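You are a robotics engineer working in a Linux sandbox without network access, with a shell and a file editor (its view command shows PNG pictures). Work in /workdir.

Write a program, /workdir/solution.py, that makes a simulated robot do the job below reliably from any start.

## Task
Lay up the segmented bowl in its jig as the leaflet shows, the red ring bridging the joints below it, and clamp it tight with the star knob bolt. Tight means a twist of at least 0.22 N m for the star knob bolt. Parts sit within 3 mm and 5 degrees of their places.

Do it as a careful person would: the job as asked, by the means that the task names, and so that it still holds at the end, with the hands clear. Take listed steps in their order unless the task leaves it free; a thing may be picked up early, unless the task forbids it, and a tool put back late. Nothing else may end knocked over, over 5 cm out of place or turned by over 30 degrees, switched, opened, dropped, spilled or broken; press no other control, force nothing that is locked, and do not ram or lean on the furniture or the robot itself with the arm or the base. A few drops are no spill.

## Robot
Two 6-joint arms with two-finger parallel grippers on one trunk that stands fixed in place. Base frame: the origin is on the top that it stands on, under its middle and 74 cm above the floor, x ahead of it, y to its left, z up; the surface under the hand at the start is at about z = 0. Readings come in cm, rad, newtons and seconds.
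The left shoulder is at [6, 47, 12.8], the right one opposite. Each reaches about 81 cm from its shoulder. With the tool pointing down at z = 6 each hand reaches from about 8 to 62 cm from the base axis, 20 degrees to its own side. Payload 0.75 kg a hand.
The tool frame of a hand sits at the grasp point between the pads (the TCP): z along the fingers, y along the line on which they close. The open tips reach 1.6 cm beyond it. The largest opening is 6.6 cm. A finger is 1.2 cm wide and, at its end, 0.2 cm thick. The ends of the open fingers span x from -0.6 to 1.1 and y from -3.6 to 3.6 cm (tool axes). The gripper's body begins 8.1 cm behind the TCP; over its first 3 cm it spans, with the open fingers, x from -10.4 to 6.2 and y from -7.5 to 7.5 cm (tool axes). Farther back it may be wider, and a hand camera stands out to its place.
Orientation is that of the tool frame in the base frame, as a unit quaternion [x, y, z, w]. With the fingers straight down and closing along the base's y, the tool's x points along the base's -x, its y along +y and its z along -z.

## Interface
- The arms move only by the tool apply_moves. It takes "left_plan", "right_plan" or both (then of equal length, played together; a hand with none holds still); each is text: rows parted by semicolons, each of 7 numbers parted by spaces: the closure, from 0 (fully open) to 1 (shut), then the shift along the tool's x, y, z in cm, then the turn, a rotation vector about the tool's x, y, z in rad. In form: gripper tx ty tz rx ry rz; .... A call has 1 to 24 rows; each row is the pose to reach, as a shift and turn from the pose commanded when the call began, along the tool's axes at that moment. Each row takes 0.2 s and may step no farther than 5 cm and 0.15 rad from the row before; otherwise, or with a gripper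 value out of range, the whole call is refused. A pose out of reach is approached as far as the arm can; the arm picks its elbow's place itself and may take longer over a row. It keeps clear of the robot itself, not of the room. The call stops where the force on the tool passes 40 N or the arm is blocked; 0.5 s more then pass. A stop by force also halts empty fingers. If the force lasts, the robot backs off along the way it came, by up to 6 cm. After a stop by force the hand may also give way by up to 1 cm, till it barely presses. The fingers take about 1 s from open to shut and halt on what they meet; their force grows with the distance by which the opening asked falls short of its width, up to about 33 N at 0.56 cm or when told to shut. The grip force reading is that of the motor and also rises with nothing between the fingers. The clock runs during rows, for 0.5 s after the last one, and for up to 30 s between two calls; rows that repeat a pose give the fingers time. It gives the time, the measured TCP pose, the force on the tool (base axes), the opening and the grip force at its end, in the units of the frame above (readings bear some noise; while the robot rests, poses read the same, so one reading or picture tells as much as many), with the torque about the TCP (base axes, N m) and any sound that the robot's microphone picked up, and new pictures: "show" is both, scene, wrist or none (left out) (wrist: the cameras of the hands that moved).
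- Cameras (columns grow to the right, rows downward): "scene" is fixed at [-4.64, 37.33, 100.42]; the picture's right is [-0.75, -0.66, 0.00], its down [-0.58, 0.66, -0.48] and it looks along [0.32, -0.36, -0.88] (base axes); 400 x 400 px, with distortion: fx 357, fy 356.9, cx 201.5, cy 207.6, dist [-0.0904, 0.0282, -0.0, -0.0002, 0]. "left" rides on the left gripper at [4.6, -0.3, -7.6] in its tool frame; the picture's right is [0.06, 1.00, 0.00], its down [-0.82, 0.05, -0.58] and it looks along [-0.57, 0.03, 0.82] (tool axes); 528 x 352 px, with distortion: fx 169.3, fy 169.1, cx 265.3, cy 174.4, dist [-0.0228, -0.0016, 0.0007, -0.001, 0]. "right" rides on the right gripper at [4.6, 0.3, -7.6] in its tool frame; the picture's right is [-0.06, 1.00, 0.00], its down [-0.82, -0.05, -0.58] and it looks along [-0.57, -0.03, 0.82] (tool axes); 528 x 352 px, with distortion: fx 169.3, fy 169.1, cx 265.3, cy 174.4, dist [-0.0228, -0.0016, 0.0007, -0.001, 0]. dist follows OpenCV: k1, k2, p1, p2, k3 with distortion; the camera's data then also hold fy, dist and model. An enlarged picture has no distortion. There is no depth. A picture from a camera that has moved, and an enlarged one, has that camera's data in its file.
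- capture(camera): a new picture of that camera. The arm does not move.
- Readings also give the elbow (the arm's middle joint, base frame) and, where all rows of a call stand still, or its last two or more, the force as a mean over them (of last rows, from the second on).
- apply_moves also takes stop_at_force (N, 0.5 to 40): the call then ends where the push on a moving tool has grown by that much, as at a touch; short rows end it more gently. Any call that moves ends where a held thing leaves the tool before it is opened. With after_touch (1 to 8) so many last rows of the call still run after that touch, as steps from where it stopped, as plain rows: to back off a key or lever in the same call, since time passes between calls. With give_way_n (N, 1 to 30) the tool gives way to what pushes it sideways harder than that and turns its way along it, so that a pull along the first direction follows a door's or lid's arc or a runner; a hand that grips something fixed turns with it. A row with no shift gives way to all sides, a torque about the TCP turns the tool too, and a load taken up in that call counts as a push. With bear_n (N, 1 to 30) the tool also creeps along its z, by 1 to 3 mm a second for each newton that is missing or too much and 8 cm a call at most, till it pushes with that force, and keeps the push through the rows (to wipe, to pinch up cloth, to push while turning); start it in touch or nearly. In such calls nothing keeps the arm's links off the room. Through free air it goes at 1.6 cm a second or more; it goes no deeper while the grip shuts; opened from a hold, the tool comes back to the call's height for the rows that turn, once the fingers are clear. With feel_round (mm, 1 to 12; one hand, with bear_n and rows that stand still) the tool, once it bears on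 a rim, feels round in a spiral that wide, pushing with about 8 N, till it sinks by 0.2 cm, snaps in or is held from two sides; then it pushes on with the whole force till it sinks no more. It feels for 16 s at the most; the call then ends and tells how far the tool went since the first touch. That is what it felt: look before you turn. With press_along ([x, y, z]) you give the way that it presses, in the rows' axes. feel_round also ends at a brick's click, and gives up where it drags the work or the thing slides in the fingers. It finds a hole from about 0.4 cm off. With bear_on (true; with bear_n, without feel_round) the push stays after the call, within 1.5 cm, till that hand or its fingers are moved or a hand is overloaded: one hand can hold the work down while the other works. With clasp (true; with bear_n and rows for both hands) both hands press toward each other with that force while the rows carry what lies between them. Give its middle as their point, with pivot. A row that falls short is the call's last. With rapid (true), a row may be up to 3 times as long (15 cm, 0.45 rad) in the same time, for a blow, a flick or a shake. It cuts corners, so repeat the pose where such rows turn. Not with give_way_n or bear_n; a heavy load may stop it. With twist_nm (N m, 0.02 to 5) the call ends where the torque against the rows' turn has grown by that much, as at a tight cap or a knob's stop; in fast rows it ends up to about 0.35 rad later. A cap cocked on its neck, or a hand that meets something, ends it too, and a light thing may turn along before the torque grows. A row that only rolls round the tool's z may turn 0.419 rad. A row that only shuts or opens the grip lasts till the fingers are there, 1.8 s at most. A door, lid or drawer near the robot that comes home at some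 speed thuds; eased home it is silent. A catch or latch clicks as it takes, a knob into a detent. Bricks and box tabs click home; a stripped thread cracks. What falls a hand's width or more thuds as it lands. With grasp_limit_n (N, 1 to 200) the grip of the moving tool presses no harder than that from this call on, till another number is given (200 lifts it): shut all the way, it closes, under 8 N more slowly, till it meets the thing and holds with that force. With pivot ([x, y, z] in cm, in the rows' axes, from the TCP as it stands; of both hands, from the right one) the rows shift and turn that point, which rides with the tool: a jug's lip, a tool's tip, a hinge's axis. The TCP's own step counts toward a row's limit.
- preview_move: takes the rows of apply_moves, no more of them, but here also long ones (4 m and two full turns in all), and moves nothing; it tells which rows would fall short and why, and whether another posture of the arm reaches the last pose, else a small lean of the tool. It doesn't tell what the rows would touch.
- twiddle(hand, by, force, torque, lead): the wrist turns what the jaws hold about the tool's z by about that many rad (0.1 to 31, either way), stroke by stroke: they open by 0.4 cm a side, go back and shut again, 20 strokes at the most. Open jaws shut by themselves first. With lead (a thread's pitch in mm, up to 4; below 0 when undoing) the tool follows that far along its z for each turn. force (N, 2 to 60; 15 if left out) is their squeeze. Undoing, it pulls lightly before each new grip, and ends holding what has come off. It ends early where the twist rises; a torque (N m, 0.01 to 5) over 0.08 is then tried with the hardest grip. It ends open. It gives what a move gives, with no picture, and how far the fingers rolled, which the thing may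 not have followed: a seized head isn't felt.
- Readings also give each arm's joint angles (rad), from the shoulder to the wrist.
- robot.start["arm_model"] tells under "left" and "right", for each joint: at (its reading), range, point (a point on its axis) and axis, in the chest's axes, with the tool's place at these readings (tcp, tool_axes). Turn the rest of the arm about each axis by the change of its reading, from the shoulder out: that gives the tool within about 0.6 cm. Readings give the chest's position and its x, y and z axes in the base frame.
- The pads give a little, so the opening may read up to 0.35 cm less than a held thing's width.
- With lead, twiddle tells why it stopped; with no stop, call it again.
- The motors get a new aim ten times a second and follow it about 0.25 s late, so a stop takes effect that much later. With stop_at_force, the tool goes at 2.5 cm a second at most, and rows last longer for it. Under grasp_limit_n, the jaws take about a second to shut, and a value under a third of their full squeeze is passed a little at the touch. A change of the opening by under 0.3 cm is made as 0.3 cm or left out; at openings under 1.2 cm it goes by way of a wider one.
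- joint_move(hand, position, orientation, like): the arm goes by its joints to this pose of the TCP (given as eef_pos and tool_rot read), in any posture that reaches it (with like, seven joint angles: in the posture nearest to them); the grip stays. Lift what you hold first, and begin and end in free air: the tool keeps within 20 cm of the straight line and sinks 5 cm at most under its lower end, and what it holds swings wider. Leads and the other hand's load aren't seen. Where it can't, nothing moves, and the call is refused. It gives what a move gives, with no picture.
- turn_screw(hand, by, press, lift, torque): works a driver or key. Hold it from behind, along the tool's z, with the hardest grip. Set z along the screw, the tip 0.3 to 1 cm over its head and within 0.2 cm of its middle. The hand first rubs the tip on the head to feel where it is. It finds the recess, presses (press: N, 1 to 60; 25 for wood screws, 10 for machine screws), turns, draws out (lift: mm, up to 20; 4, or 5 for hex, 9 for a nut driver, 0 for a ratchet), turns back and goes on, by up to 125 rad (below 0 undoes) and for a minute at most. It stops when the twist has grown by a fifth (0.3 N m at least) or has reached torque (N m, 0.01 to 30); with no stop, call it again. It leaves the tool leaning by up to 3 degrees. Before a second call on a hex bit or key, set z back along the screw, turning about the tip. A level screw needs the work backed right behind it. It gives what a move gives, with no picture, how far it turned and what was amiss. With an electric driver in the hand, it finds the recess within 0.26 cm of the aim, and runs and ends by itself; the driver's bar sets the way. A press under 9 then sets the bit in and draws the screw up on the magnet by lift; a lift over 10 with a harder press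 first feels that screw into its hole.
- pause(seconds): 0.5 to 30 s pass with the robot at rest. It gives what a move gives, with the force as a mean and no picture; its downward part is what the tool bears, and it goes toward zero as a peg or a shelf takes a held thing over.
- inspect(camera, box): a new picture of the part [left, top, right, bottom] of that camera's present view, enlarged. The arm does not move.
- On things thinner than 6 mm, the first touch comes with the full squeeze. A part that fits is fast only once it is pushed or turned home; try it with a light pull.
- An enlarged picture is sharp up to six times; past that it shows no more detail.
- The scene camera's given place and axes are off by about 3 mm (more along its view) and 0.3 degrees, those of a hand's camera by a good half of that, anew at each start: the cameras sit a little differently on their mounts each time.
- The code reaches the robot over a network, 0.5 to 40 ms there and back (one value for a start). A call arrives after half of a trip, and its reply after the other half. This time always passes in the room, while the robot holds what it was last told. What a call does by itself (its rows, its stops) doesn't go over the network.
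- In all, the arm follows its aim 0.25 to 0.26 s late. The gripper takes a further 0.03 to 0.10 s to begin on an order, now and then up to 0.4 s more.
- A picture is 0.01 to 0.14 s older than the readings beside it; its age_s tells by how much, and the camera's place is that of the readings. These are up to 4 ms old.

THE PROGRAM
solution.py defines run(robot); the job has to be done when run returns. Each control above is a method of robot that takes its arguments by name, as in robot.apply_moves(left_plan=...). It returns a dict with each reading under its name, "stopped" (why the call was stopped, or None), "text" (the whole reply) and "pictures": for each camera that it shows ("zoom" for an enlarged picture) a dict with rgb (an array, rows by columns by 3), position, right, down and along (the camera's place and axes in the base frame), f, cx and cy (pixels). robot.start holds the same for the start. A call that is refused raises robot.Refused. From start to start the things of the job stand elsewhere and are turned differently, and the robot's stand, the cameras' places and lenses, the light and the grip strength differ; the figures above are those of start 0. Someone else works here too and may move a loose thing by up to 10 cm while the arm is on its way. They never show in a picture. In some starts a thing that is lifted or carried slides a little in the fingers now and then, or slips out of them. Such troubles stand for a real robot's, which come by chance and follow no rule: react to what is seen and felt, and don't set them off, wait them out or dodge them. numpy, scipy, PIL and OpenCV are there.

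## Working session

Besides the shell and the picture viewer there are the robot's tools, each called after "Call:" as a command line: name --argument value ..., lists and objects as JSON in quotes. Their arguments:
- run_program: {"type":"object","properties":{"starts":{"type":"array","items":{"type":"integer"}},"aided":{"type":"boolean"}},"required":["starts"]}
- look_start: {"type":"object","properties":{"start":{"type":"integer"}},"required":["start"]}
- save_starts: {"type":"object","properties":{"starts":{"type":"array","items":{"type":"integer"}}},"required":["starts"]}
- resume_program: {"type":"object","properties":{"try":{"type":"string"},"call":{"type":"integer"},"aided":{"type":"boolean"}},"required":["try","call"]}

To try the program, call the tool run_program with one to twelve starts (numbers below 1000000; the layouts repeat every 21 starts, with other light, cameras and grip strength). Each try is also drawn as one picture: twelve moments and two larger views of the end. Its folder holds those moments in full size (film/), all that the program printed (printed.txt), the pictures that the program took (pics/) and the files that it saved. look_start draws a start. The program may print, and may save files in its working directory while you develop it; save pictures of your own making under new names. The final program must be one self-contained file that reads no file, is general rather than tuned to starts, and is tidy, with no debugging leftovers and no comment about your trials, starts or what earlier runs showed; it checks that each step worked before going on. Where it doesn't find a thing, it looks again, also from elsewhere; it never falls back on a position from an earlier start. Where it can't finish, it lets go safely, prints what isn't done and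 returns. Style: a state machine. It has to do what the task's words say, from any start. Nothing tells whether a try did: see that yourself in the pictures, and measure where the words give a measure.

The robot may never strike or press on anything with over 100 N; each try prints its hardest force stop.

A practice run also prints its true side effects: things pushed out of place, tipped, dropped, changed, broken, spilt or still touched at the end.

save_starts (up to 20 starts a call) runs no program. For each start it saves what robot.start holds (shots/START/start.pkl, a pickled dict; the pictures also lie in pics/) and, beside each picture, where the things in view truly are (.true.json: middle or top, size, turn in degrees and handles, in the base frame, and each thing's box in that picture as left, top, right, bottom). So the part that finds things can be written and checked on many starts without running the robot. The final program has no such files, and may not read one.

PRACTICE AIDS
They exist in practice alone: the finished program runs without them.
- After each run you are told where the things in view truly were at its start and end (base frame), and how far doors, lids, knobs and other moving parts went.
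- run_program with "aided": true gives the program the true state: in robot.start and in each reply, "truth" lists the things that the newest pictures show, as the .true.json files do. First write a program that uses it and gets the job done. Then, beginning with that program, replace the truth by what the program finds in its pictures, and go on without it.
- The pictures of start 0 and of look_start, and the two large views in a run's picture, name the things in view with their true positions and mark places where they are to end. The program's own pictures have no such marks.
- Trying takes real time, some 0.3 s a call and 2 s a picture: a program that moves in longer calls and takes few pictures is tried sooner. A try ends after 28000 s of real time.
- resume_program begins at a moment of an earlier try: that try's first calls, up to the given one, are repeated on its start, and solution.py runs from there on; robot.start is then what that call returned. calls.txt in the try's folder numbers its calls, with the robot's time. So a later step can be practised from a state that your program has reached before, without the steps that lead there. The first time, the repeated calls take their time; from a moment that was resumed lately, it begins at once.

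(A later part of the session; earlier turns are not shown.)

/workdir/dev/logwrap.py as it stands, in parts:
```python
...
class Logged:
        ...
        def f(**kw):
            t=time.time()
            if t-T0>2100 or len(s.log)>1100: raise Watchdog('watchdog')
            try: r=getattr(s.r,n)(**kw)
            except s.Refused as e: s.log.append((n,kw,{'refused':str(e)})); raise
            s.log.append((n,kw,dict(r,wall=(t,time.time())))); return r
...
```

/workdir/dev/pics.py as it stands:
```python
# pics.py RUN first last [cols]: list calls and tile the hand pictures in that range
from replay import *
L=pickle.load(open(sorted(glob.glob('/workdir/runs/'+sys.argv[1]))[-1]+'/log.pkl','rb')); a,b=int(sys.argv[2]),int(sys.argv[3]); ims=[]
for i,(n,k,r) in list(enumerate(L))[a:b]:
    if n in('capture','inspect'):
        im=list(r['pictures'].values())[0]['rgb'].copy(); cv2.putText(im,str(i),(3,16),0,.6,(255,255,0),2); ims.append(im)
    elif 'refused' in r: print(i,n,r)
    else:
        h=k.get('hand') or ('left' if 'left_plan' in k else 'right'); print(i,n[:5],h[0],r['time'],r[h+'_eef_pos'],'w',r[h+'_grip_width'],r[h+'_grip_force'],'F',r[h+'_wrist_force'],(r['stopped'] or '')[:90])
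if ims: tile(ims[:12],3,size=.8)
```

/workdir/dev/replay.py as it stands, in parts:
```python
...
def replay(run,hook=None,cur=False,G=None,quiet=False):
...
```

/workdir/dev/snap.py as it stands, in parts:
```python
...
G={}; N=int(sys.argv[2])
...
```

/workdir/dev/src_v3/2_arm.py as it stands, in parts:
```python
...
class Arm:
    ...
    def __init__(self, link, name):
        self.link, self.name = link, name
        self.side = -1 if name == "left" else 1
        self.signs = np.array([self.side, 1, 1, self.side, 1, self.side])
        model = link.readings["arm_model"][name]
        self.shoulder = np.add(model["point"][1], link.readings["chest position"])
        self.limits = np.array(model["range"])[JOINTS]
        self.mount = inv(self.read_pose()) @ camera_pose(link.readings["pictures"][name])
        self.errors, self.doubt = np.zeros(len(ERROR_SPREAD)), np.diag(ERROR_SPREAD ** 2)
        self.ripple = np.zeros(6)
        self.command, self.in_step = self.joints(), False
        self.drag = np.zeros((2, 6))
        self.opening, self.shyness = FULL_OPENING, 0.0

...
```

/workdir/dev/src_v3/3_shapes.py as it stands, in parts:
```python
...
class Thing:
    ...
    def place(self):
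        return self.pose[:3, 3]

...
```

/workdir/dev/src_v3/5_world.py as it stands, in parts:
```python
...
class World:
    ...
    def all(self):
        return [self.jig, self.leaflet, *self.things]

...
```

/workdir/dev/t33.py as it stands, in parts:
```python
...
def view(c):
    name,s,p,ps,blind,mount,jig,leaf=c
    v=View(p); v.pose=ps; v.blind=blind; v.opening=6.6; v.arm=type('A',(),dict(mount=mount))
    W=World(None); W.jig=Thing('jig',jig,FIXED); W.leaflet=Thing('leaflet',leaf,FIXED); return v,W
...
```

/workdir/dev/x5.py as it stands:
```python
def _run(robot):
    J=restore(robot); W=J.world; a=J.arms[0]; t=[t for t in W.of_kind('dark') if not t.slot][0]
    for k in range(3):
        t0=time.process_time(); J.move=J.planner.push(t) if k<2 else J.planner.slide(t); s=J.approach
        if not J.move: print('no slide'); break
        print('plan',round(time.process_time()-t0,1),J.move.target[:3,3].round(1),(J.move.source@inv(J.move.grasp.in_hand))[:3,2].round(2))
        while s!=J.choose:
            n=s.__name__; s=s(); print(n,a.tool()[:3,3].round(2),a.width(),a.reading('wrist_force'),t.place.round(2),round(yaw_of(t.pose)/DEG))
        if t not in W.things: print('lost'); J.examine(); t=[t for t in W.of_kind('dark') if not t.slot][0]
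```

```bash
cd /workdir; cat src/4_vision.py
```

```text
# ------------------------------------------------------------------------------------------- vision

Edges = namedtuple("Edges", "points pixels normals offsets contrast weights")


def sample(image, pixels):
    """The image's values at these pixels, which may come in any arrangement."""
    flat = np.float32(pixels).reshape(-1, 2)
    grid = np.resize(flat, (len(flat) // 1024 + 1, 1024, 2))
    values = cv2.remap(image, grid, None, cv2.INTER_LINEAR, borderMode=cv2.BORDER_REPLICATE)
    return values.reshape(-1, *image.shape[2:])[:len(flat)].reshape(*pixels.shape[:-1], *image.shape[2:])


class View:
    """A picture and the pose of its camera. A hand's view also knows where the fingers are in it."""

    def __init__(self, picture, arm=None):
        self.rgb = np.float32(picture["rgb"])
        self.size = np.array(self.rgb.shape[1::-1])
        self.focal = np.array([picture["f"], picture.get("fy", picture["f"])])
        self.centre = np.array([picture["cx"], picture["cy"]])
        self.lens = np.array(picture.get("dist", np.zeros(5)), float)
        self.arm, self.blind = arm, np.zeros(self.rgb.shape[:2], np.uint8)
        self.pose, self.doubt = arm.camera() if arm else (camera_pose(picture), None)
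        smooth = np.log(cv2.GaussianBlur(self.rgb, (0, 0), 0.8) + 8)
        self.colour, self.warmth, self.light = smooth, smooth[..., 0] - smooth[..., 2], smooth.mean(axis=2)
        self.tone = np.dstack([self.warmth, self.light])
        if arm:
            self.opening = arm.width()
            for side in (-1, 1):
                self.blind_out(finger(self.opening, side), side)

    def blind_out(self, corners, side):
        """Marks what a finger and its carriage hide."""
        tip, knee = self.project(apply(self.tool, corners[:2])), self.project(apply(self.tool, corners[[6, 9]]))
        aside, below = self.focal * [2 * side, 0], self.focal * [0, 2]
        outline = [*tip, knee[0], knee[0] + aside, knee[0] + aside + below, knee[1] + below, knee[1]]
        area = cv2.fillPoly(np.zeros_like(self.blind), [np.int32(outline)], 1)
        margin = int(self.focal[0] / 30) * 2 + 1
        self.blind |= cv2.dilate(area, np.ones((margin, margin), np.uint8))

    @property
    def eye(self):
        return self.pose[:3, 3]

    @property
    def tool(self):
        return self.pose @ inv(self.arm.mount)

    def project(self, points):
        local = (points - self.eye) @ self.pose[:3, :3]
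        x, y = (np.clip(local[..., i] / np.maximum(local[..., 2], 1e-3), -2.3, 2.3) for i in (0, 1))
        k1, k2, p1, p2, _ = self.lens
        square = np.minimum(x * x + y * y, 5)
        radial = 1 + k1 * square + k2 * square ** 2
        bent = [x * radial + 2 * p1 * x * y + p2 * (square + 2 * x * x),
                y * radial + 2 * p2 * x * y + p1 * (square + 2 * y * y)]
        return np.stack(bent, axis=-1) * self.focal + self.centre

    def ground(self, pixels, z):
        """Where the rays through these pixels meet the level z."""
        matrix = np.c_[np.r_[np.diag(self.focal), [[0, 0]]], np.r_[self.centre, 1]]
        plain = cv2.undistortPoints(np.float64(pixels).reshape(-1, 1, 2), matrix, self.lens)[:, 0]
        rays = np.c_[plain, np.ones(len(plain))] @ self.pose[:3, :3].T
        points = self.eye + rays * (z - self.eye[2]) / np.minimum(rays[:, 2:], -1e-3)
        return points.reshape(*np.shape(pixels)[:-1], 3)

    def plan(self, z):
        """The point at this level that each pixel shows."""
        return self.ground(np.dstack(np.meshgrid(*map(np.arange, self.size))), z)

    def scale(self, point):
        """Pixels to the centimetre at this point."""
        return self.focal[0] / np.maximum((point - self.eye) @ self.pose[:3, 2], 1.0)

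    def box(self, points, margin=0):
        """The part of the picture that these points lie in."""
        pixels = self.project(points)
        return np.clip([pixels.min(axis=0) - margin, pixels.max(axis=0) + margin], 0, self.size).ravel()

    def shows(self, points, solids=()):
        """Which of these points are in the picture, with neither a finger nor a solid before them."""
        pixels = self.project(points)
        shown = ((pixels > 3) & (pixels < self.size - 4)).all(axis=1)
        if self.arm and shown.any():
            column, row = np.int32(pixels[shown]).T
            between = np.abs(apply(inv(self.tool), points[shown])[:, 1]) < self.opening / 2 + 0.25
            shown[shown] = (between & (row < self.centre[1] + 0.92 * self.focal[1])) | (self.blind[row, column] == 0)
        for planes in solids:
            if not shown.any():
                break
            here, there = points[shown] @ planes[:, :3].T + planes[:, 3] + 0.02, planes @ np.r_[self.eye, 1] + 0.02
            with np.errstate(divide="ignore", invalid="ignore"):
                crossing = here / (here - there)
            enters = np.where(here > there, crossing, 0.004).max(axis=1)
            leaves = np.where(here < there, crossing, 1.0).min(axis=1)
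            shown[shown] = np.maximum(enters, 0.004) > leaves
        return shown

    def edge_points(self, thing):
        """The thing's edge points that face the camera, with their directions and line marks."""
        samples, axes = thing.shape.samples, thing.pose[:3, :3]
        points, along, radius = apply(thing.pose, samples[:, :3]), samples[:, 3:6] @ axes.T, samples[:, 12:13]
        sight = unit(self.eye - points)
        facing = np.maximum(*((samples[:, i:i + 3] @ axes.T * sight).sum(axis=1) for i in (6, 9))) > 0.1
        keep = facing | (radius[:, 0] != 0)
        points = points + radius * unit(np.cross(along, sight))
        return points[keep], along[keep], samples[keep, 13] > 0

    def edges(self, points, along, is_line, reach):
        """Seeks across each edge point, this many pixels either way, for the edge in the picture."""
        pixels = self.project(points)
        runs = (self.project(points + 0.01 * along) - pixels) * 40
        normals = unit(runs) @ [[0, 1], [-1, 0]]
        steps = np.arange(-reach - 2, reach + 2.01, 0.5)
        across = pixels[:, None] + steps[:, None] * normals[:, None]
        profile = np.mean([sample(self.rgb, across + s * unit(runs)[:, None]) for s in (-1.2, 0, 1.2)], axis=0)
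        step = norm(profile[:, 5:-1] + profile[:, 4:-2] - profile[:, 2:-4] - profile[:, 1:-5], axis=2) / 2
        grey = profile.sum(axis=2) / np.sqrt(3)
        valley = (grey[:, 6:] + grey[:, :-6]) / 2 - grey[:, 3:-3]
        strength = np.where(is_line[:, None], valley * (np.minimum(grey[:, 6:], grey[:, :-6]) > grey[:, 3:-3]), step)
        steps, middle = steps[4:-4], strength[:, 1:-1]
        peaks = (middle >= strength[:, :-2]) & (middle > strength[:, 2:]) & (middle > 4)
        merit = peaks * np.clip(middle, 0, 40) ** 0.7 * np.exp(-0.5 * (steps / (0.6 * reach)) ** 2)
        best = merit.argmax(axis=1)
        before, peak, after = (strength[np.arange(len(best)), best + i] for i in range(3))
        offsets = steps[best] + 0.25 * (before - after) / np.minimum(before - 2 * peak + after, -1e-6)
        contrast = np.where(merit.max(axis=1) > 0, peak, 0)
        return Edges(points, pixels, normals, offsets, contrast, np.minimum(norm(runs, axis=1) / 3, 1))

    def slopes(self, edges, origin):
        """How far each edge moves in the picture for a small motion of its thing about the origin."""
        by_shift = np.stack([((self.project(edges.points + 1e-3 * axis) - edges.pixels) * edges.normals).sum(axis=1)
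                             for axis in np.eye(3)], axis=1) * 1e3
        return np.c_[by_shift, np.cross(edges.points - origin, by_shift)]

    def visible_edges(self, things, others=()):
        """The edge points in plain view of each of these things."""
        found = []
        for thing in things:
            points, along, is_line = self.edge_points(thing)
            shown = self.shows(points, [s for o in (*things, *others) if self.may_hide(o, thing) for s in o.solids()])
            found.append((points[shown], along[shown], is_line[shown]))
        return found

    def may_hide(self, other, thing):
        if not other.shape.solids or not thing.shape.solids:
            return False
        a, b = self.project(other.corners()), self.project(thing.corners())
        return (a.min(axis=0) < b.max(axis=0)).all() and (b.min(axis=0) < a.max(axis=0)).all()

    def fit(self, things, others=(), reaches=(6, 4, 3, 2, 2), camera=False):
        """Moves the things, within their doubt, and if asked the camera, till their edges meet the
        picture's. Returns the share of each thing's edges that was found, None for one out of view."""
        starts = [self.pose] + [thing.pose for thing in things]
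        prior = inv(block_diag(self.doubt if camera else FIXED, *(thing.doubt for thing in things)))
        moved, support = np.zeros(len(prior)), [None] * len(things)
        if camera:
            moved[:6] = self.aim(things)
            self.pose = nudge(self.pose, moved[:6])
        for reach in reaches:
            seen = {i: self.edges(*found, reach) for i, found in enumerate(self.visible_edges(things, others))
                    if len(found[0]) >= 8}
            if not seen:
                break
            slopes = []
            for i, edges in seen.items():
                slopes.append(np.zeros((len(edges.points), len(prior))))
                slopes[-1][:, :6] = -self.slopes(edges, self.eye)
                slopes[-1][:, 6 * i + 6:6 * i + 12] = self.slopes(edges, things[i].place)
            slopes, edges = np.vstack(slopes), Edges(*map(np.concatenate, zip(*seen.values())))
            step = np.zeros(len(prior))
            for tolerance in np.maximum(0.45, 0.5 * reach * 0.75 ** np.arange(5)):
                misfit = (edges.offsets - slopes @ step) / tolerance
                weights = edges.weights * np.minimum(edges.contrast / 20, 1) / (1 + misfit ** 2) ** 2 / (2 * tolerance) ** 2
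                information = slopes.T @ (slopes * weights[:, None]) + prior
                step = np.linalg.solve(information, slopes.T @ (weights * edges.offsets) - prior @ moved)
            moved = moved + step
            self.pose = nudge(starts[0], moved[:6])
            for i, thing in enumerate(things):
                thing.pose = nudge(starts[i + 1], moved[6 * i + 6:6 * i + 12])
            met = (np.abs(edges.offsets - slopes @ step) < 1) * np.minimum(edges.contrast / 8, 1)
            shares = np.split(met, np.cumsum([len(e.points) for e in seen.values()])[:-1])
            support = [None] * len(things)
            for i, share in zip(seen, shares):
                support[i] = np.average(share, weights=seen[i].weights + 1e-6)
        if camera and any(support):
            self.doubt = inv(information)[:6, :6]
        return support

    def best_fit(self, thing, starts, others=(), reaches=(6, 4, 3, 2, 2)):
        """Fits the thing from one start after another, till one fits well. Returns its share of edges."""
        best = (0, thing.pose)
        for thing.pose in starts:
            best = max(best, (self.fit([thing], others, reaches)[0] or 0, thing.pose), key=lambda found: found[0])
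            if best[0] > 0.85:
                break
        support, thing.pose = best
        return support

    def aim(self, things):
        """The motion of the camera, among all that its doubt allows, that best lays edges on edges."""
        points, along, is_line = map(np.concatenate, zip(*self.visible_edges(things)))
        if np.sum(~is_line) < 20:
            return np.zeros(6)
        edges = self.edges(points[~is_line], along[~is_line], is_line[~is_line], 1)
        slopes, root = -self.slopes(edges, self.eye), np.linalg.cholesky(self.doubt)
        _, spreads, ways = np.linalg.svd(slopes @ root / np.sqrt(len(slopes)), full_matrices=False)
        grids = [np.linspace(-3, 3, 1 + 2 * min(int(1.8 * s), 12)) if s > 0.56 else [0] for s in spreads[:4]]
        trials = np.array(list(itertools.product(*grids)))
        trials = trials[norm(trials, axis=1) < 3.6] @ ways[:4] @ root.T
        across = edges.pixels[:, None] + np.arange(-90, 91)[:, None] * edges.normals[:, None]
        profile = sample(cv2.GaussianBlur(self.rgb, (0, 0), 2), across)
        strength = np.minimum(norm(np.gradient(profile, axis=1), axis=2), 12) * edges.weights[:, None]
        merit = sum(row[np.clip(np.int32(trials @ slope + 90.5), 0, 180)] for row, slope in zip(strength, slopes))
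        return trials[merit.argmax()]

    def outline(self, corners):
        """Pixels a little inside and a little outside the silhouette of a convex piece."""
        ring = cv2.convexHull(np.float32(self.project(corners)))[:, 0]
        sides = np.roll(ring, -1, axis=0) - ring
        ends = np.cumsum(norm(sides, axis=1))
        stations = (np.arange(40) + 0.5) / 40 * ends[-1]
        side = np.searchsorted(ends, stations)
        pixels = ring[side] + sides[side] - unit(sides[side]) * (ends[side] - stations)[:, None]
        outward = unit(sides[side]) @ [[0, -1], [1, 0]] * max(2.2, 0.2 * self.scale(corners.mean(axis=0)))
        return np.array([pixels - outward, pixels + outward])

    def tint(self, thing):
        """How much redder, yellower and lighter the thing's top is than the table round it."""
        inner, outer = self.outline(thing.corners())
        top, around = (np.log(np.median(sample(self.rgb, pixels), axis=0) + 8)
                       for pixels in (self.project(apply(thing.pose, thing.shape.skin)), 2 * outer - inner))
        red, green, blue = top - around
        return red - green, green - blue, green

    def open_to(self, pixels):
        return ((pixels > 0) & (pixels < self.size - 1)).all(axis=-1) & (sample(self.blind, pixels) == 0)

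    def standout(self, thing, offsets=np.zeros((1, 3))):
        """How much of the thing's silhouette shows (up to 1), when shifted by each of these offsets."""
        moves = (self.project(thing.place + offsets) - self.project(thing.place))[:, None]
        if thing.kind == "bolt":
            return np.minimum(self.rod(thing, moves), self.contrast(thing.corners()[:32], moves, "bolt") + 0.15)
        return self.contrast(thing.corners(), moves, thing.kind)

    def contrast(self, corners, moves, kind):
        """How far the inside of a silhouette differs from the outside in the way that this kind does."""
        pixels = self.outline(corners)[:, None] + moves
        warmer, lighter = np.moveaxis(np.subtract(*sample(self.tone, pixels)), -1, 0)
        if kind == "bolt":
            merit = -lighter / 0.15
        elif kind in ("jig", "spacer", "pale"):
            merit = lighter / 0.3 + warmer.clip(0) / 0.2 * (kind == "pale")
        else:
            merit = warmer / 0.15 + lighter.clip(0, 0.3) / 0.35
        return (np.tanh(merit) * self.open_to(pixels[1])).mean(axis=1)

    def rod(self, bolt, moves):
        """How well a thin rod shows along the bolt's shank, and ends at its tip."""
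        axis = apply(bolt.pose, np.outer(np.r_[np.linspace(0.4, SHANK - 1.5, 12), -1, -1.6, -2.2] - TIP, Z))
        sideways = unit(np.cross(bolt.pose[:3, 2], self.eye - axis))
        pixels = self.project(axis + np.multiply.outer([-0.85, 0.85, -0.2, 0, 0.2], sideways))[:, None] + moves
        left, right, *middle = sample(self.light, pixels)
        ridge = np.abs(middle - (left + right) / 2).max(axis=0) - 0.7 * np.abs(left - right)
        merit = np.tanh(ridge.clip(0) / 0.12) * self.open_to(pixels[3])
        return merit[:, :12].mean(axis=1) - 0.3 * merit[:, 12:].mean(axis=1)

    def match(self, kind, seed, span, rest=None):
        """The best place and turn for a thing of this kind that lies on the table near the seed."""
        rest = RESTS[kind] if rest is None else rest
        grid = np.linspace(-span, span, min(1 + 2 * int(span / 0.25), 21))
        offsets = np.array([(x, y, 0) for x in grid for y in grid])
        best = (-1, None)
        for yaw in np.arange(0, max(PERIODS[kind], 0.01), (3 if kind == "bolt" else 9) * DEG):
            thing = Thing(kind, level(*seed[:2], 0, yaw) @ rest)
            merits = self.standout(thing, offsets)
            if merits.max() > best[0]:
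                thing.pose = shift(*offsets[merits.argmax()]) @ thing.pose
                best = (merits.max(), thing)
        return best

    def paint(self, mask, thing, margin=0.3):
        """Clears the thing's silhouette from a mask."""
        if ((thing.corners() - self.eye) @ self.pose[:3, 2]).max() > 1:
            ring = np.int32(cv2.convexHull(np.float32(self.project(thing.corners()))))
            cv2.fillPoly(mask, [ring], 0)
            cv2.polylines(mask, [ring], True, 0, min(int(2 * margin * self.scale(thing.place)) + 3, 25))

    def seeds(self, mask, z, least):
        """The middles of a mask's patches that are at least so many cm across, the thickest first.
        What the caller clears from the mask meanwhile is left out."""
        for _ in range(40):
            depth = cv2.distanceTransform(np.pad(mask, 1), cv2.DIST_L2, 3)[1:-1, 1:-1]
            _, thickest, _, pixel = cv2.minMaxLoc(depth)
            if thickest < 2:
                return
            point = self.ground(np.array(pixel), z)
            cv2.circle(mask, pixel, int(thickest * 1.3) + 1, 0, -1)
            if 2 * thickest > least * self.scale(point):
                yield point
```

```bash
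cd /workdir/dev; python pics.py '035*' 365 400 | cut -c1-170; cat ../src/3_shapes.py
```

```text
365 apply r 574.6 [13.47, -26.82, 2.51] w 3.95 20.0 F [0.0, 1.8, 5.1] 
366 apply r 576.3 [13.6, -26.91, 7.63] w 3.95 19.6 F [0.1, 0.0, -3.2] 
367 apply r 581.9 [26.18, -2.83, 22.32] w 3.95 19.9 F [-1.8, -1.6, -0.2] 
368 apply r 584.4 [31.91, 2.4, 23.07] w 3.95 20.1 F [-3.2, -2.2, -0.2] 
370 apply r 586.3 [31.87, 2.53, 22.15] w 3.95 19.9 F [0.7, 0.3, 0.1] 
372 apply r 588.0 [31.87, 2.47, 21.47] w 3.95 20.1 F [0.3, 0.3, 1.5] 
373 apply r 589.3 [32.0, 2.48, 20.41] w 3.95 20.0 F [-0.6, -0.7, -0.2] 
374 apply r 590.6 [31.91, 2.57, 19.71] w 3.95 19.5 F [0.8, 1.0, 0.5] 
375 apply r 592.0 [31.94, 2.62, 18.78] w 3.95 20.2 F [0.5, 0.1, 0.7] 
376 apply r 593.5 [31.97, 2.64, 16.13] w 3.95 19.7 F [0.5, 1.3, 1.2] 
377 apply r 594.8 [32.12, 2.65, 13.55] w 3.95 20.2 F [0.9, 0.4, 2.0] 
378 apply r 596.1 [32.06, 2.61, 12.58] w 3.95 20.0 F [0.1, -1.7, 3.3] 
379 apply r 597.2 [32.05, 2.66, 12.39] w 5.65 0.1 F [0.6, -0.2, -0.3] 
380 apply r 599.0 [35.17, -2.96, 14.89] w 5.65 0.1 F [4.0, 3.2, -1.5] 
383 apply r 604.4 [26.6, -45.35, 24.2] w 5.65 0.0 F [2.4, -0.2, 1.0] 
384 apply l 608.8 [31.31, 2.81, 15.86] w 5.38 0.1 F [-2.0, 4.0, -0.5] 
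387 apply l 612.0 [31.32, 2.73, 16.13] w 5.38 0.0 F [-3.0, 4.0, -1.9] 
388 apply l 613.9 [31.42, 2.93, 15.78] w 5.38 0.1 F [3.5, -6.1, 1.4] 
391 apply l 617.1 [31.47, 2.88, 16.32] w 5.38 0.1 F [-3.0, 4.4, -1.4] 
392 apply l 619.0 [31.47, 2.9, 15.94] w 5.38 0.0 F [2.3, -3.5, 0.9] 
395 apply l 622.2 [31.51, 2.88, 16.49] w 5.38 0.1 F [-1.5, -0.1, -1.6] 
396 apply l 624.1 [31.48, 2.84, 15.86] w 5.38 0.1 F [-0.1, -1.1, 2.0] 
399 apply l 627.4 [31.52, 2.83, 16.04] w 5.38 0.1 F [-1.0, 4.1, -1.9] 

# ------------------------------------------------------------------------------------------- shapes

# Heights in the jig, from the table up.
FLOOR, RIM, RING, FOOT, SPACER = 1.6, 2.2, 2.0, 2.8, 1.6
RIM_APOTHEM = 8.67
BIG_WIDTH, BIG_LENGTH, RED_WIDTH, RED_LENGTH = 3.4, 7.06, 3.2, 6.14
SHANK, HUB, KNOB = 9.33, 0.67, 1.6
TIP = SHANK + HUB + KNOB / 2
STACK = FLOOR + 2 * RING + FOOT + SPACER
CLAMPED = STACK + HUB + KNOB / 2


class Shape:
    """A thing's solid pieces, and points along the edges that a camera can see on it.

    Each edge point has a direction and the normals of the two faces that meet there. A point with a
    radius stands for the outline of a rod, and one marked as a line for a drawn line.
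    """

    def __init__(self):
        self.samples, self.solids = np.zeros((0, 14)), []
        self.corners, self.skin = np.zeros((0, 3)), np.zeros((0, 3))

    def edge(self, start, end, face, other_face, radius=0.0, line=False):
        start, end = np.array(start, float), np.array(end, float)
        count = max(1, round(norm(end - start) / 0.4))
        places = start + np.outer(0.07 + 0.86 * (np.arange(count) + 0.5) / count, end - start)
        rest = np.tile(np.r_[unit(end - start), face, other_face, radius, line], (count, 1))
        self.samples = np.vstack([self.samples, np.c_[places, rest]])
        return self

    def loop(self, outline, z, face=None, hollow=False):
        """The edge round a level outline, where its wall meets a face or stands on something."""
        for start, end in zip(outline, np.roll(outline, -1, axis=0)):
            wall = np.cross(np.r_[unit(end - start), 0], Z) * (-1 if hollow else 1)
            self.edge(np.r_[start, z], np.r_[end, z], wall, wall if face is None else face)
        return self

    def solid(self, points):
        self.solids.append((np.array(points, float), hull(points)))
        self.corners = np.vstack([self.corners, points])
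        return self

    def prism(self, outline, low, high):
        walls = np.cross(np.c_[unit(np.roll(outline, -1, axis=0) - outline), np.zeros(len(outline))], Z)
        for corner, wall, last_wall in zip(outline, walls, np.roll(walls, 1, axis=0)):
            self.edge(np.r_[corner, low], np.r_[corner, high], wall, last_wall)
        return self.loop(outline, high, Z).loop(outline, low, -Z).solid(extrude(outline, low, high))

    def cylinder(self, radius, low, high, bottom=-Z, top=Z):
        outline = polygon(radius * 1.003, 12 * int(np.clip(radius * 1.2, 1, 6)))
        for side in (-radius, radius):
            self.edge(Z * low, Z * high, Z, Z, radius=side)
        return self.loop(outline, high, top).loop(outline, low, bottom).solid(extrude(polygon(radius, 16), low, high))

    def hole(self, radius, z):
        return self.loop(polygon(radius * 1.03, 12), z, Z, hollow=True)

    def filling(self):
        """Some points spread through the thing's bulk."""
        points = np.random.default_rng(0).uniform(self.corners.min(axis=0), self.corners.max(axis=0), (2000, 3))
        return points[np.min([outside(planes, points) for _, planes in self.solids], axis=0) < 0][:90]

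    def coloured_at(self, outline, z):
        """Sets the points at which the thing's colour is read."""
        self.skin = np.c_[outline, np.full(len(outline), z)]
        return self


def segment_shape(width, length):
    inner = length / 2 - width * np.tan(EIGHTH / 2)
    outline = np.array([(width, -length), (width, length), (-width, 2 * inner), (-width, -2 * inner)]) / 2
    inside = [(x, y) for x in (-0.9, 0, 0.9) for y in np.linspace(-1.5, 1.5, 5)]
    return Shape().prism(outline, -RING / 2, RING / 2).coloured_at(inside, RING / 2)


def bolt_shape(lobes):
    """The star knob bolt. Without lobes, it serves at any turn about its axis."""
    star = polygon(1, 36) * (1 + lobes * np.cos(np.arange(36) * 60 * DEG))[:, None]
    shape = Shape().solid(extrude(polygon(1.9, 16), -0.5, 0.6)).loop(1.72 * star, KNOB / 2, Z).loop(2.01 * star, -0.5, -Z)
    return shape.cylinder(0.9, SHANK - TIP, -KNOB / 2, top=None).cylinder(0.4, -TIP, SHANK - TIP, top=None)


def jig_shape():
    inner, outer = (polygon(apothem / np.cos(EIGHTH / 2), 8, EIGHTH / 2) for apothem in (RIM_APOTHEM, 10.03))
    shape = Shape().loop(outer, RIM, Z).loop(inner, RIM, Z, hollow=True).hole(0.93, FLOOR)
    for i in range(8):
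        shape.solid(extrude([inner[i - 1], inner[i], outer[i - 1], outer[i]], 0, RIM))
        shape.edge(np.r_[inner[i] * 0.34, FLOOR], np.r_[inner[i] * 0.93, FLOOR], Z, Z, line=True)
    return shape.solid(extrude(outer, 0, FLOOR)).coloured_at(polygon(9.4, 24), RIM)


def leaflet_shape():
    """The leaflet leans back on a stand; its origin is the middle of its lower edge."""
    shape = Shape().edge((0, -21, 0), (0, 21, 0), Z, Z).edge((0, -21, 0), (12, -21, 29), -X, -X)
    shape.edge((0, 21, 0), (12, 21, 29), -X, -X)
    return shape.solid([(x, y, z) for x, z in ((0, 0), (12, 29), (20, 0)) for y in (-21, 21)])


SHAPES = {
    "dark": segment_shape(BIG_WIDTH, BIG_LENGTH),
    "pale": segment_shape(BIG_WIDTH, BIG_LENGTH),
    "red": segment_shape(RED_WIDTH, RED_LENGTH),
    "foot": Shape().cylinder(6, 0, 1.4).cylinder(2.3, 1.4, FOOT).hole(0.5, FOOT).coloured_at(polygon(4.4, 16), 1.4),
    "spacer": Shape().cylinder(1.7, 0, SPACER).hole(0.49, SPACER).coloured_at(polygon(1.1, 12), SPACER),
    "bolt": bolt_shape(0),
    "block": Shape().prism(polygon(2.2 * np.sqrt(2), 4, EIGHTH), 0, 4.5).coloured_at(polygon(1.5, 12), 4.5),
    "jig": jig_shape(),
    "leaflet": leaflet_shape(),
}
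STAR_BOLT = bolt_shape(0.081)
SEGMENTS = ("dark", "pale", "red")
WANTED = Counter(dark=4, pale=4, red=8, foot=1, spacer=1, bolt=1, block=1)

# How each kind lies on a level top, and the turn about the upright after which it looks the same.
RESTS = {kind: np.eye(4) for kind in SHAPES}
RESTS.update({kind: shift(z=RING / 2) for kind in SEGMENTS}, bolt=shift(z=1.85) @ turn(-Y * 82.3 * DEG))
PERIODS = {kind: 2 * np.pi for kind in SHAPES}
PERIODS.update(foot=0, spacer=0, block=2 * EIGHTH, jig=EIGHTH)

# Doubts about a thing's pose: a fixed one, one flat on the table, one that lies anyhow, one that was
# just set down, the upright bolt, and (in the tool's axes) a thing between the pads.
FIXED = spread(0, 0, 0, 0, 0, 0)
LOOSE = spread(0.4, 0.4, 0, 0, 0, 0.08)
ASTRAY = spread(0.4, 0.4, 0.3, 0.15, 0.15, 0.15)
SET_DOWN = spread(0.3, 0.3, 0.05, 0.015, 0.015, 0.05)
UPRIGHT = spread(0.2, 0.2, 0.3, 0.02, 0.02, 0.15)
GRIPPED = spread(0.4, 0.15, 0.3, 0.025, 0.08, 0.025)


def laid_flat(kind, frame):
    """The nearest pose in which such a thing lies on the table."""
    return level(*frame[:2, 3], 0, yaw_of(frame @ inv(RESTS[kind]))) @ RESTS[kind]


def finger(opening, side):
    """The corners of one finger in the tool frame."""
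    corners = np.array([(0.77, 0, 1.6), (-0.27, 0, 1.6), (0.77, 0.2, 1.6), (-0.27, 0.2, 1.6), (0.89, 0.72, 0.6),
                        (2.35, 0.8, -4.45), (2.25, 3.24, -4.1), (2.15, 3.1, -5.4), (-2.3, 3.1, -5.4),
                        (-3.3, 1.0, -5.2), (-2.1, 0, -5.9), (2.0, 0, -5.9)])
    return (corners + Y * opening / 2) * [1, side, 1]


def fingertip_shape(opening):
    shape = Shape()
    for side in (-1, 1):
        near, far, along_near, along_far = (np.array(
            [(0.772, 0, 1.6), (-0.266, -0.01, 1.6), (0.887, 0.723, 0.6), (-0.971, 0.179, -0.4)])
            + Y * opening / 2) * [1, side, 1]
        for start, end in ((near, far), (near, along_near), (far, along_far)):
            for third in range(3):
                shape.edge(start + (end - start) * third / 3, start + (end - start) * (third + 1) / 3, -Z, -Z)
    return shape


class Thing:
    """A part or a fixture, where it is, and how surely it was recognised (its merit)."""

    def __init__(self, kind, frame, doubt=LOOSE, shape=None):
        self.kind, self.pose, self.doubt = kind, frame, doubt
        self.shape, self.merit = shape or SHAPES[kind], 1.0
        self.slot, self.in_hand = None, None

    @property
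    def place(self):
        return self.pose[:3, 3]

    @property
    def astray(self):
        return self.doubt is ASTRAY

    def corners(self):
        return apply(self.pose, self.shape.corners)

    def surface(self):
        """Points along the thing's edges, and on the faces just below them."""
        edges = apply(self.pose, np.vstack([self.shape.samples[:, :3], self.shape.corners]))
        return np.vstack([edges - Z * depth for depth in (0, 0.35, 0.7)])

    def solids(self):
        back = inv(self.pose)
        return [planes @ back for _, planes in self.shape.solids]
```

View /workdir/v/a.png

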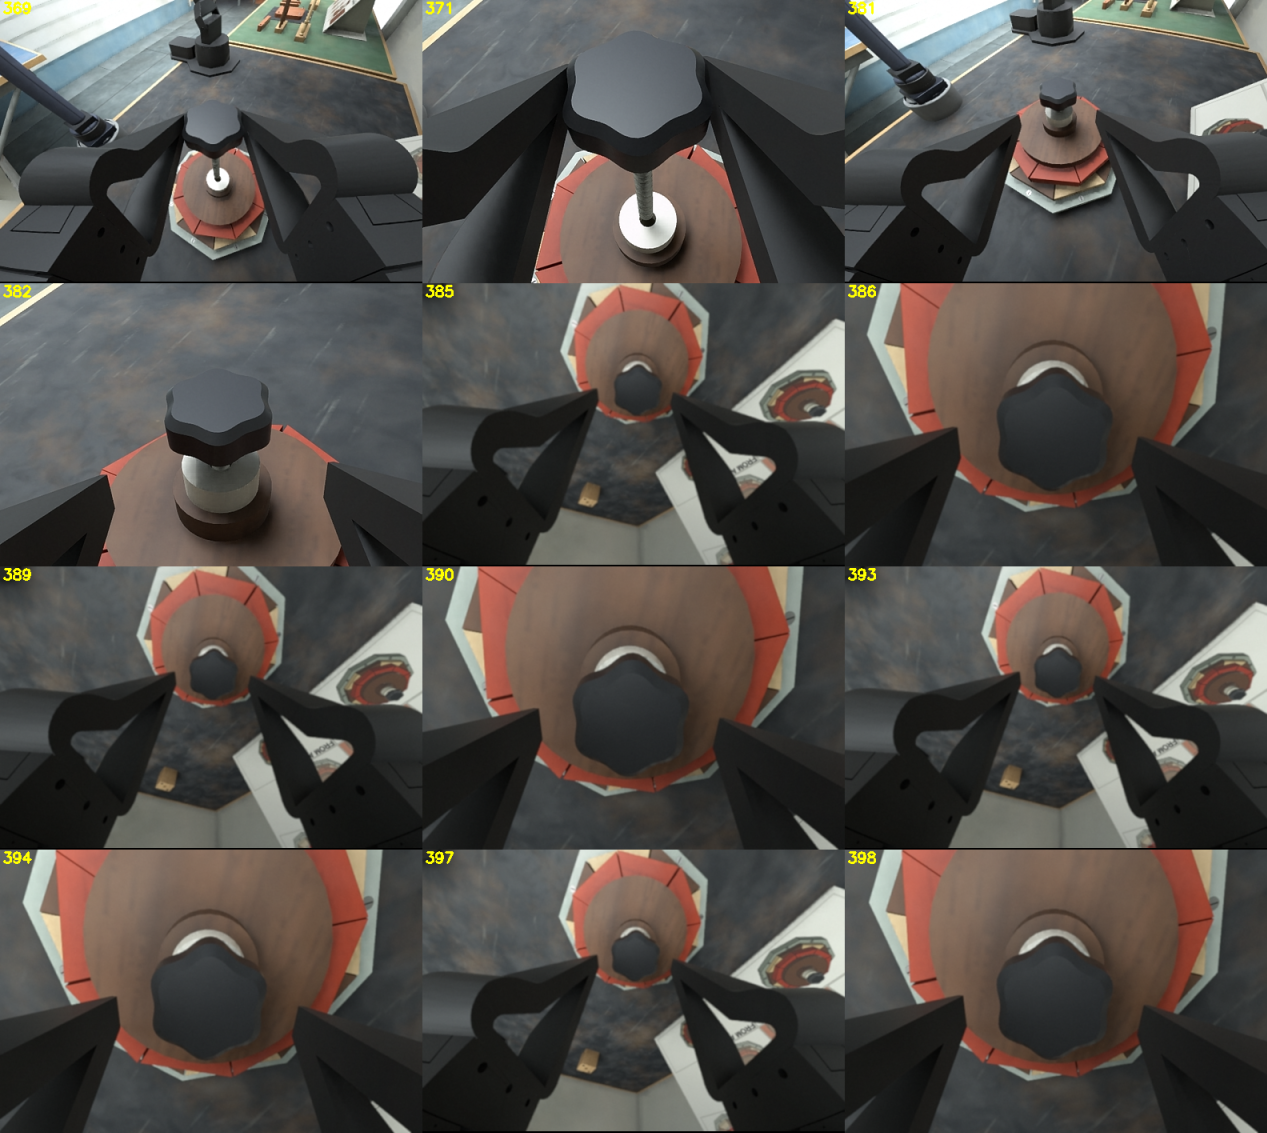

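```bash
cd /workdir/dev; cat snap.py resume.py x5.py logwrap.py | head -90; cat > t81.py <<'E'
# pickles the world + enlarged knob views of a run
from replay import *
import types
mod=types.ModuleType('sol'); sys.modules['sol']=mod; G=mod.__dict__; G['__name__']='sol'
out=[]
def hook(J,n,i0):
    if not hasattr(J,'hk'):
        J.hk=1; W=J.world; f=W.fit_bolt
        def fb(view,bolt,starts,doubt,reaches):
            s=f(view,bolt,starts,doubt,reaches)
            print(J.R.i,'support',round(s,2),bolt.place.round(2),'jig',W.jig.place.round(2),flush=True)
            out.append(dict(i=J.R.i,pic=J.R.L[J.R.i][2]['pictures'],pose=view.pose,blind=view.blind,tool=view.tool,opening=view.opening,things=[(t.kind,t.pose) for t in W.all()],starts=starts,bolt=bolt.pose))
            return s
        W.fit_bolt=fb
    if J.R.i>int(sys.argv[2]): raise End
replay(sys.argv[1],hook,G=G)
pickle.dump(out,open(f'/tmp/knob_{sys.argv[1][:3]}.pkl','wb'))
E
export OMP_NUM_THREADS=1 OPENBLAS_NUM_THREADS=1; (python t81.py '034*' 490 > a.out 2>&1 &); python t81.py '035*' 398; sleep 20; cat a.out
```

```text
# snap.py RUN CALL : pickles the Job at the state boundary that ends at this call -> /workdir/dev/snap.pkl
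from replay import *
G={}; N=int(sys.argv[2])
class P(pickle.Pickler):
    def persistent_id(s,o):
        t=type(o).__name__
        if isinstance(o,type) and G.get(o.__name__) is o and o.__name__ in('Arm','World','Thing','Slot','Planner','Move','Grasp','Shape'): return ('class',o.__name__)
        if t=='Link': return ('link',)
        if t=='Shape':
            for k,v in G['SHAPES'].items():
                if v is o: return ('shape',k)
    def reducer_override(s,o):
        if type(o).__name__=='Move': return (type(o),tuple(o))
        if type(o).__name__ in('Arm','World','Thing','Slot','Planner','Grasp','Shape'): return (object.__new__,(type(o),),{k:v for k,v in o.__dict__.items() if k!='picture'})
        return NotImplemented
def hook(J,n,i0):
    if J.R.i>=N:
        print('snap after',n,'at call',J.R.i)
        P(open('/workdir/dev/snap.pkl','wb')).dump({k:v for k,v in J.__dict__.items() if not callable(v) and k not in('R','views')}); raise End('done')
replay(sys.argv[1],hook,G=G)


class U(pickle.Unpickler):
    def persistent_load(s,p): return globals()[p[1]] if p[0]=='class' else s.link if p[0]=='link' else SHAPES[p[1]]
def restore(robot,path='/workdir/dev/snap.pkl'):
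    u=U(open(path,'rb')); u.link=Link(robot); J=object.__new__(Job); J.__dict__.update(u.load()); return J
def _run(robot):
    J=restore(robot); W=J.world; a=J.arms[0]; t=[t for t in W.of_kind('dark') if not t.slot][0]
    for k in range(3):
        t0=time.process_time(); J.move=J.planner.push(t) if k<2 else J.planner.slide(t); s=J.approach
        if not J.move: print('no slide'); break
        print('plan',round(time.process_time()-t0,1),J.move.target[:3,3].round(1),(J.move.source@inv(J.move.grasp.in_hand))[:3,2].round(2))
        while s!=J.choose:
            n=s.__name__; s=s(); print(n,a.tool()[:3,3].round(2),a.width(),a.reading('wrist_force'),t.place.round(2),round(yaw_of(t.pose)/DEG))
        if t not in W.things: print('lost'); J.examine(); t=[t for t in W.of_kind('dark') if not t.slot][0]


import pickle, time, traceback
class Watchdog(BaseException): pass
T0=time.time()
class Logged:
    def __init__(s,r): s.r=r; s.start=r.start; s.Refused=r.Refused; s.log=[('start',{},dict(r.start))]
    def __getattr__(s,n):
        def f(**kw):
            t=time.time()
            if t-T0>2100 or len(s.log)>1100: raise Watchdog('watchdog')
            try: r=getattr(s.r,n)(**kw)
            except s.Refused as e: s.log.append((n,kw,{'refused':str(e)})); raise
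            s.log.append((n,kw,dict(r,wall=(t,time.time())))); return r
        return f
_run=run
def run(robot):
    L=Logged(robot)
    try: _run(L)
    except (Exception,Watchdog): print(traceback.format_exc()[-900:])
    finally: pickle.dump(L.log,open('log.pkl','wb'))
362 support 0.87 [ 13.31 -27.72   1.85] jig [31.11  2.69  0.  ]
371 support 0.93 [31.04  2.61 21.68] jig [31.11  2.69  0.  ]
382 support 0.97 [31.13  2.66 12.22] jig [31.11  2.69  0.  ]
386 support 0.61 [31.13  2.67 12.5 ] jig [31.11  2.69  0.  ]
reach_knob: the knob cannot be made out
390 support 0.58 [31.13  2.67 12.49] jig [31.11  2.69  0.  ]
reach_knob: the knob cannot be made out
394 support 0.61 [31.13  2.68 12.5 ] jig [31.11  2.69  0.  ]
reach_knob: the knob cannot be made out
398 support 0.61 [31.14  2.68 12.5 ] jig [31.11  2.69  0.  ]
reach_knob: the knob cannot be made out
END 
```

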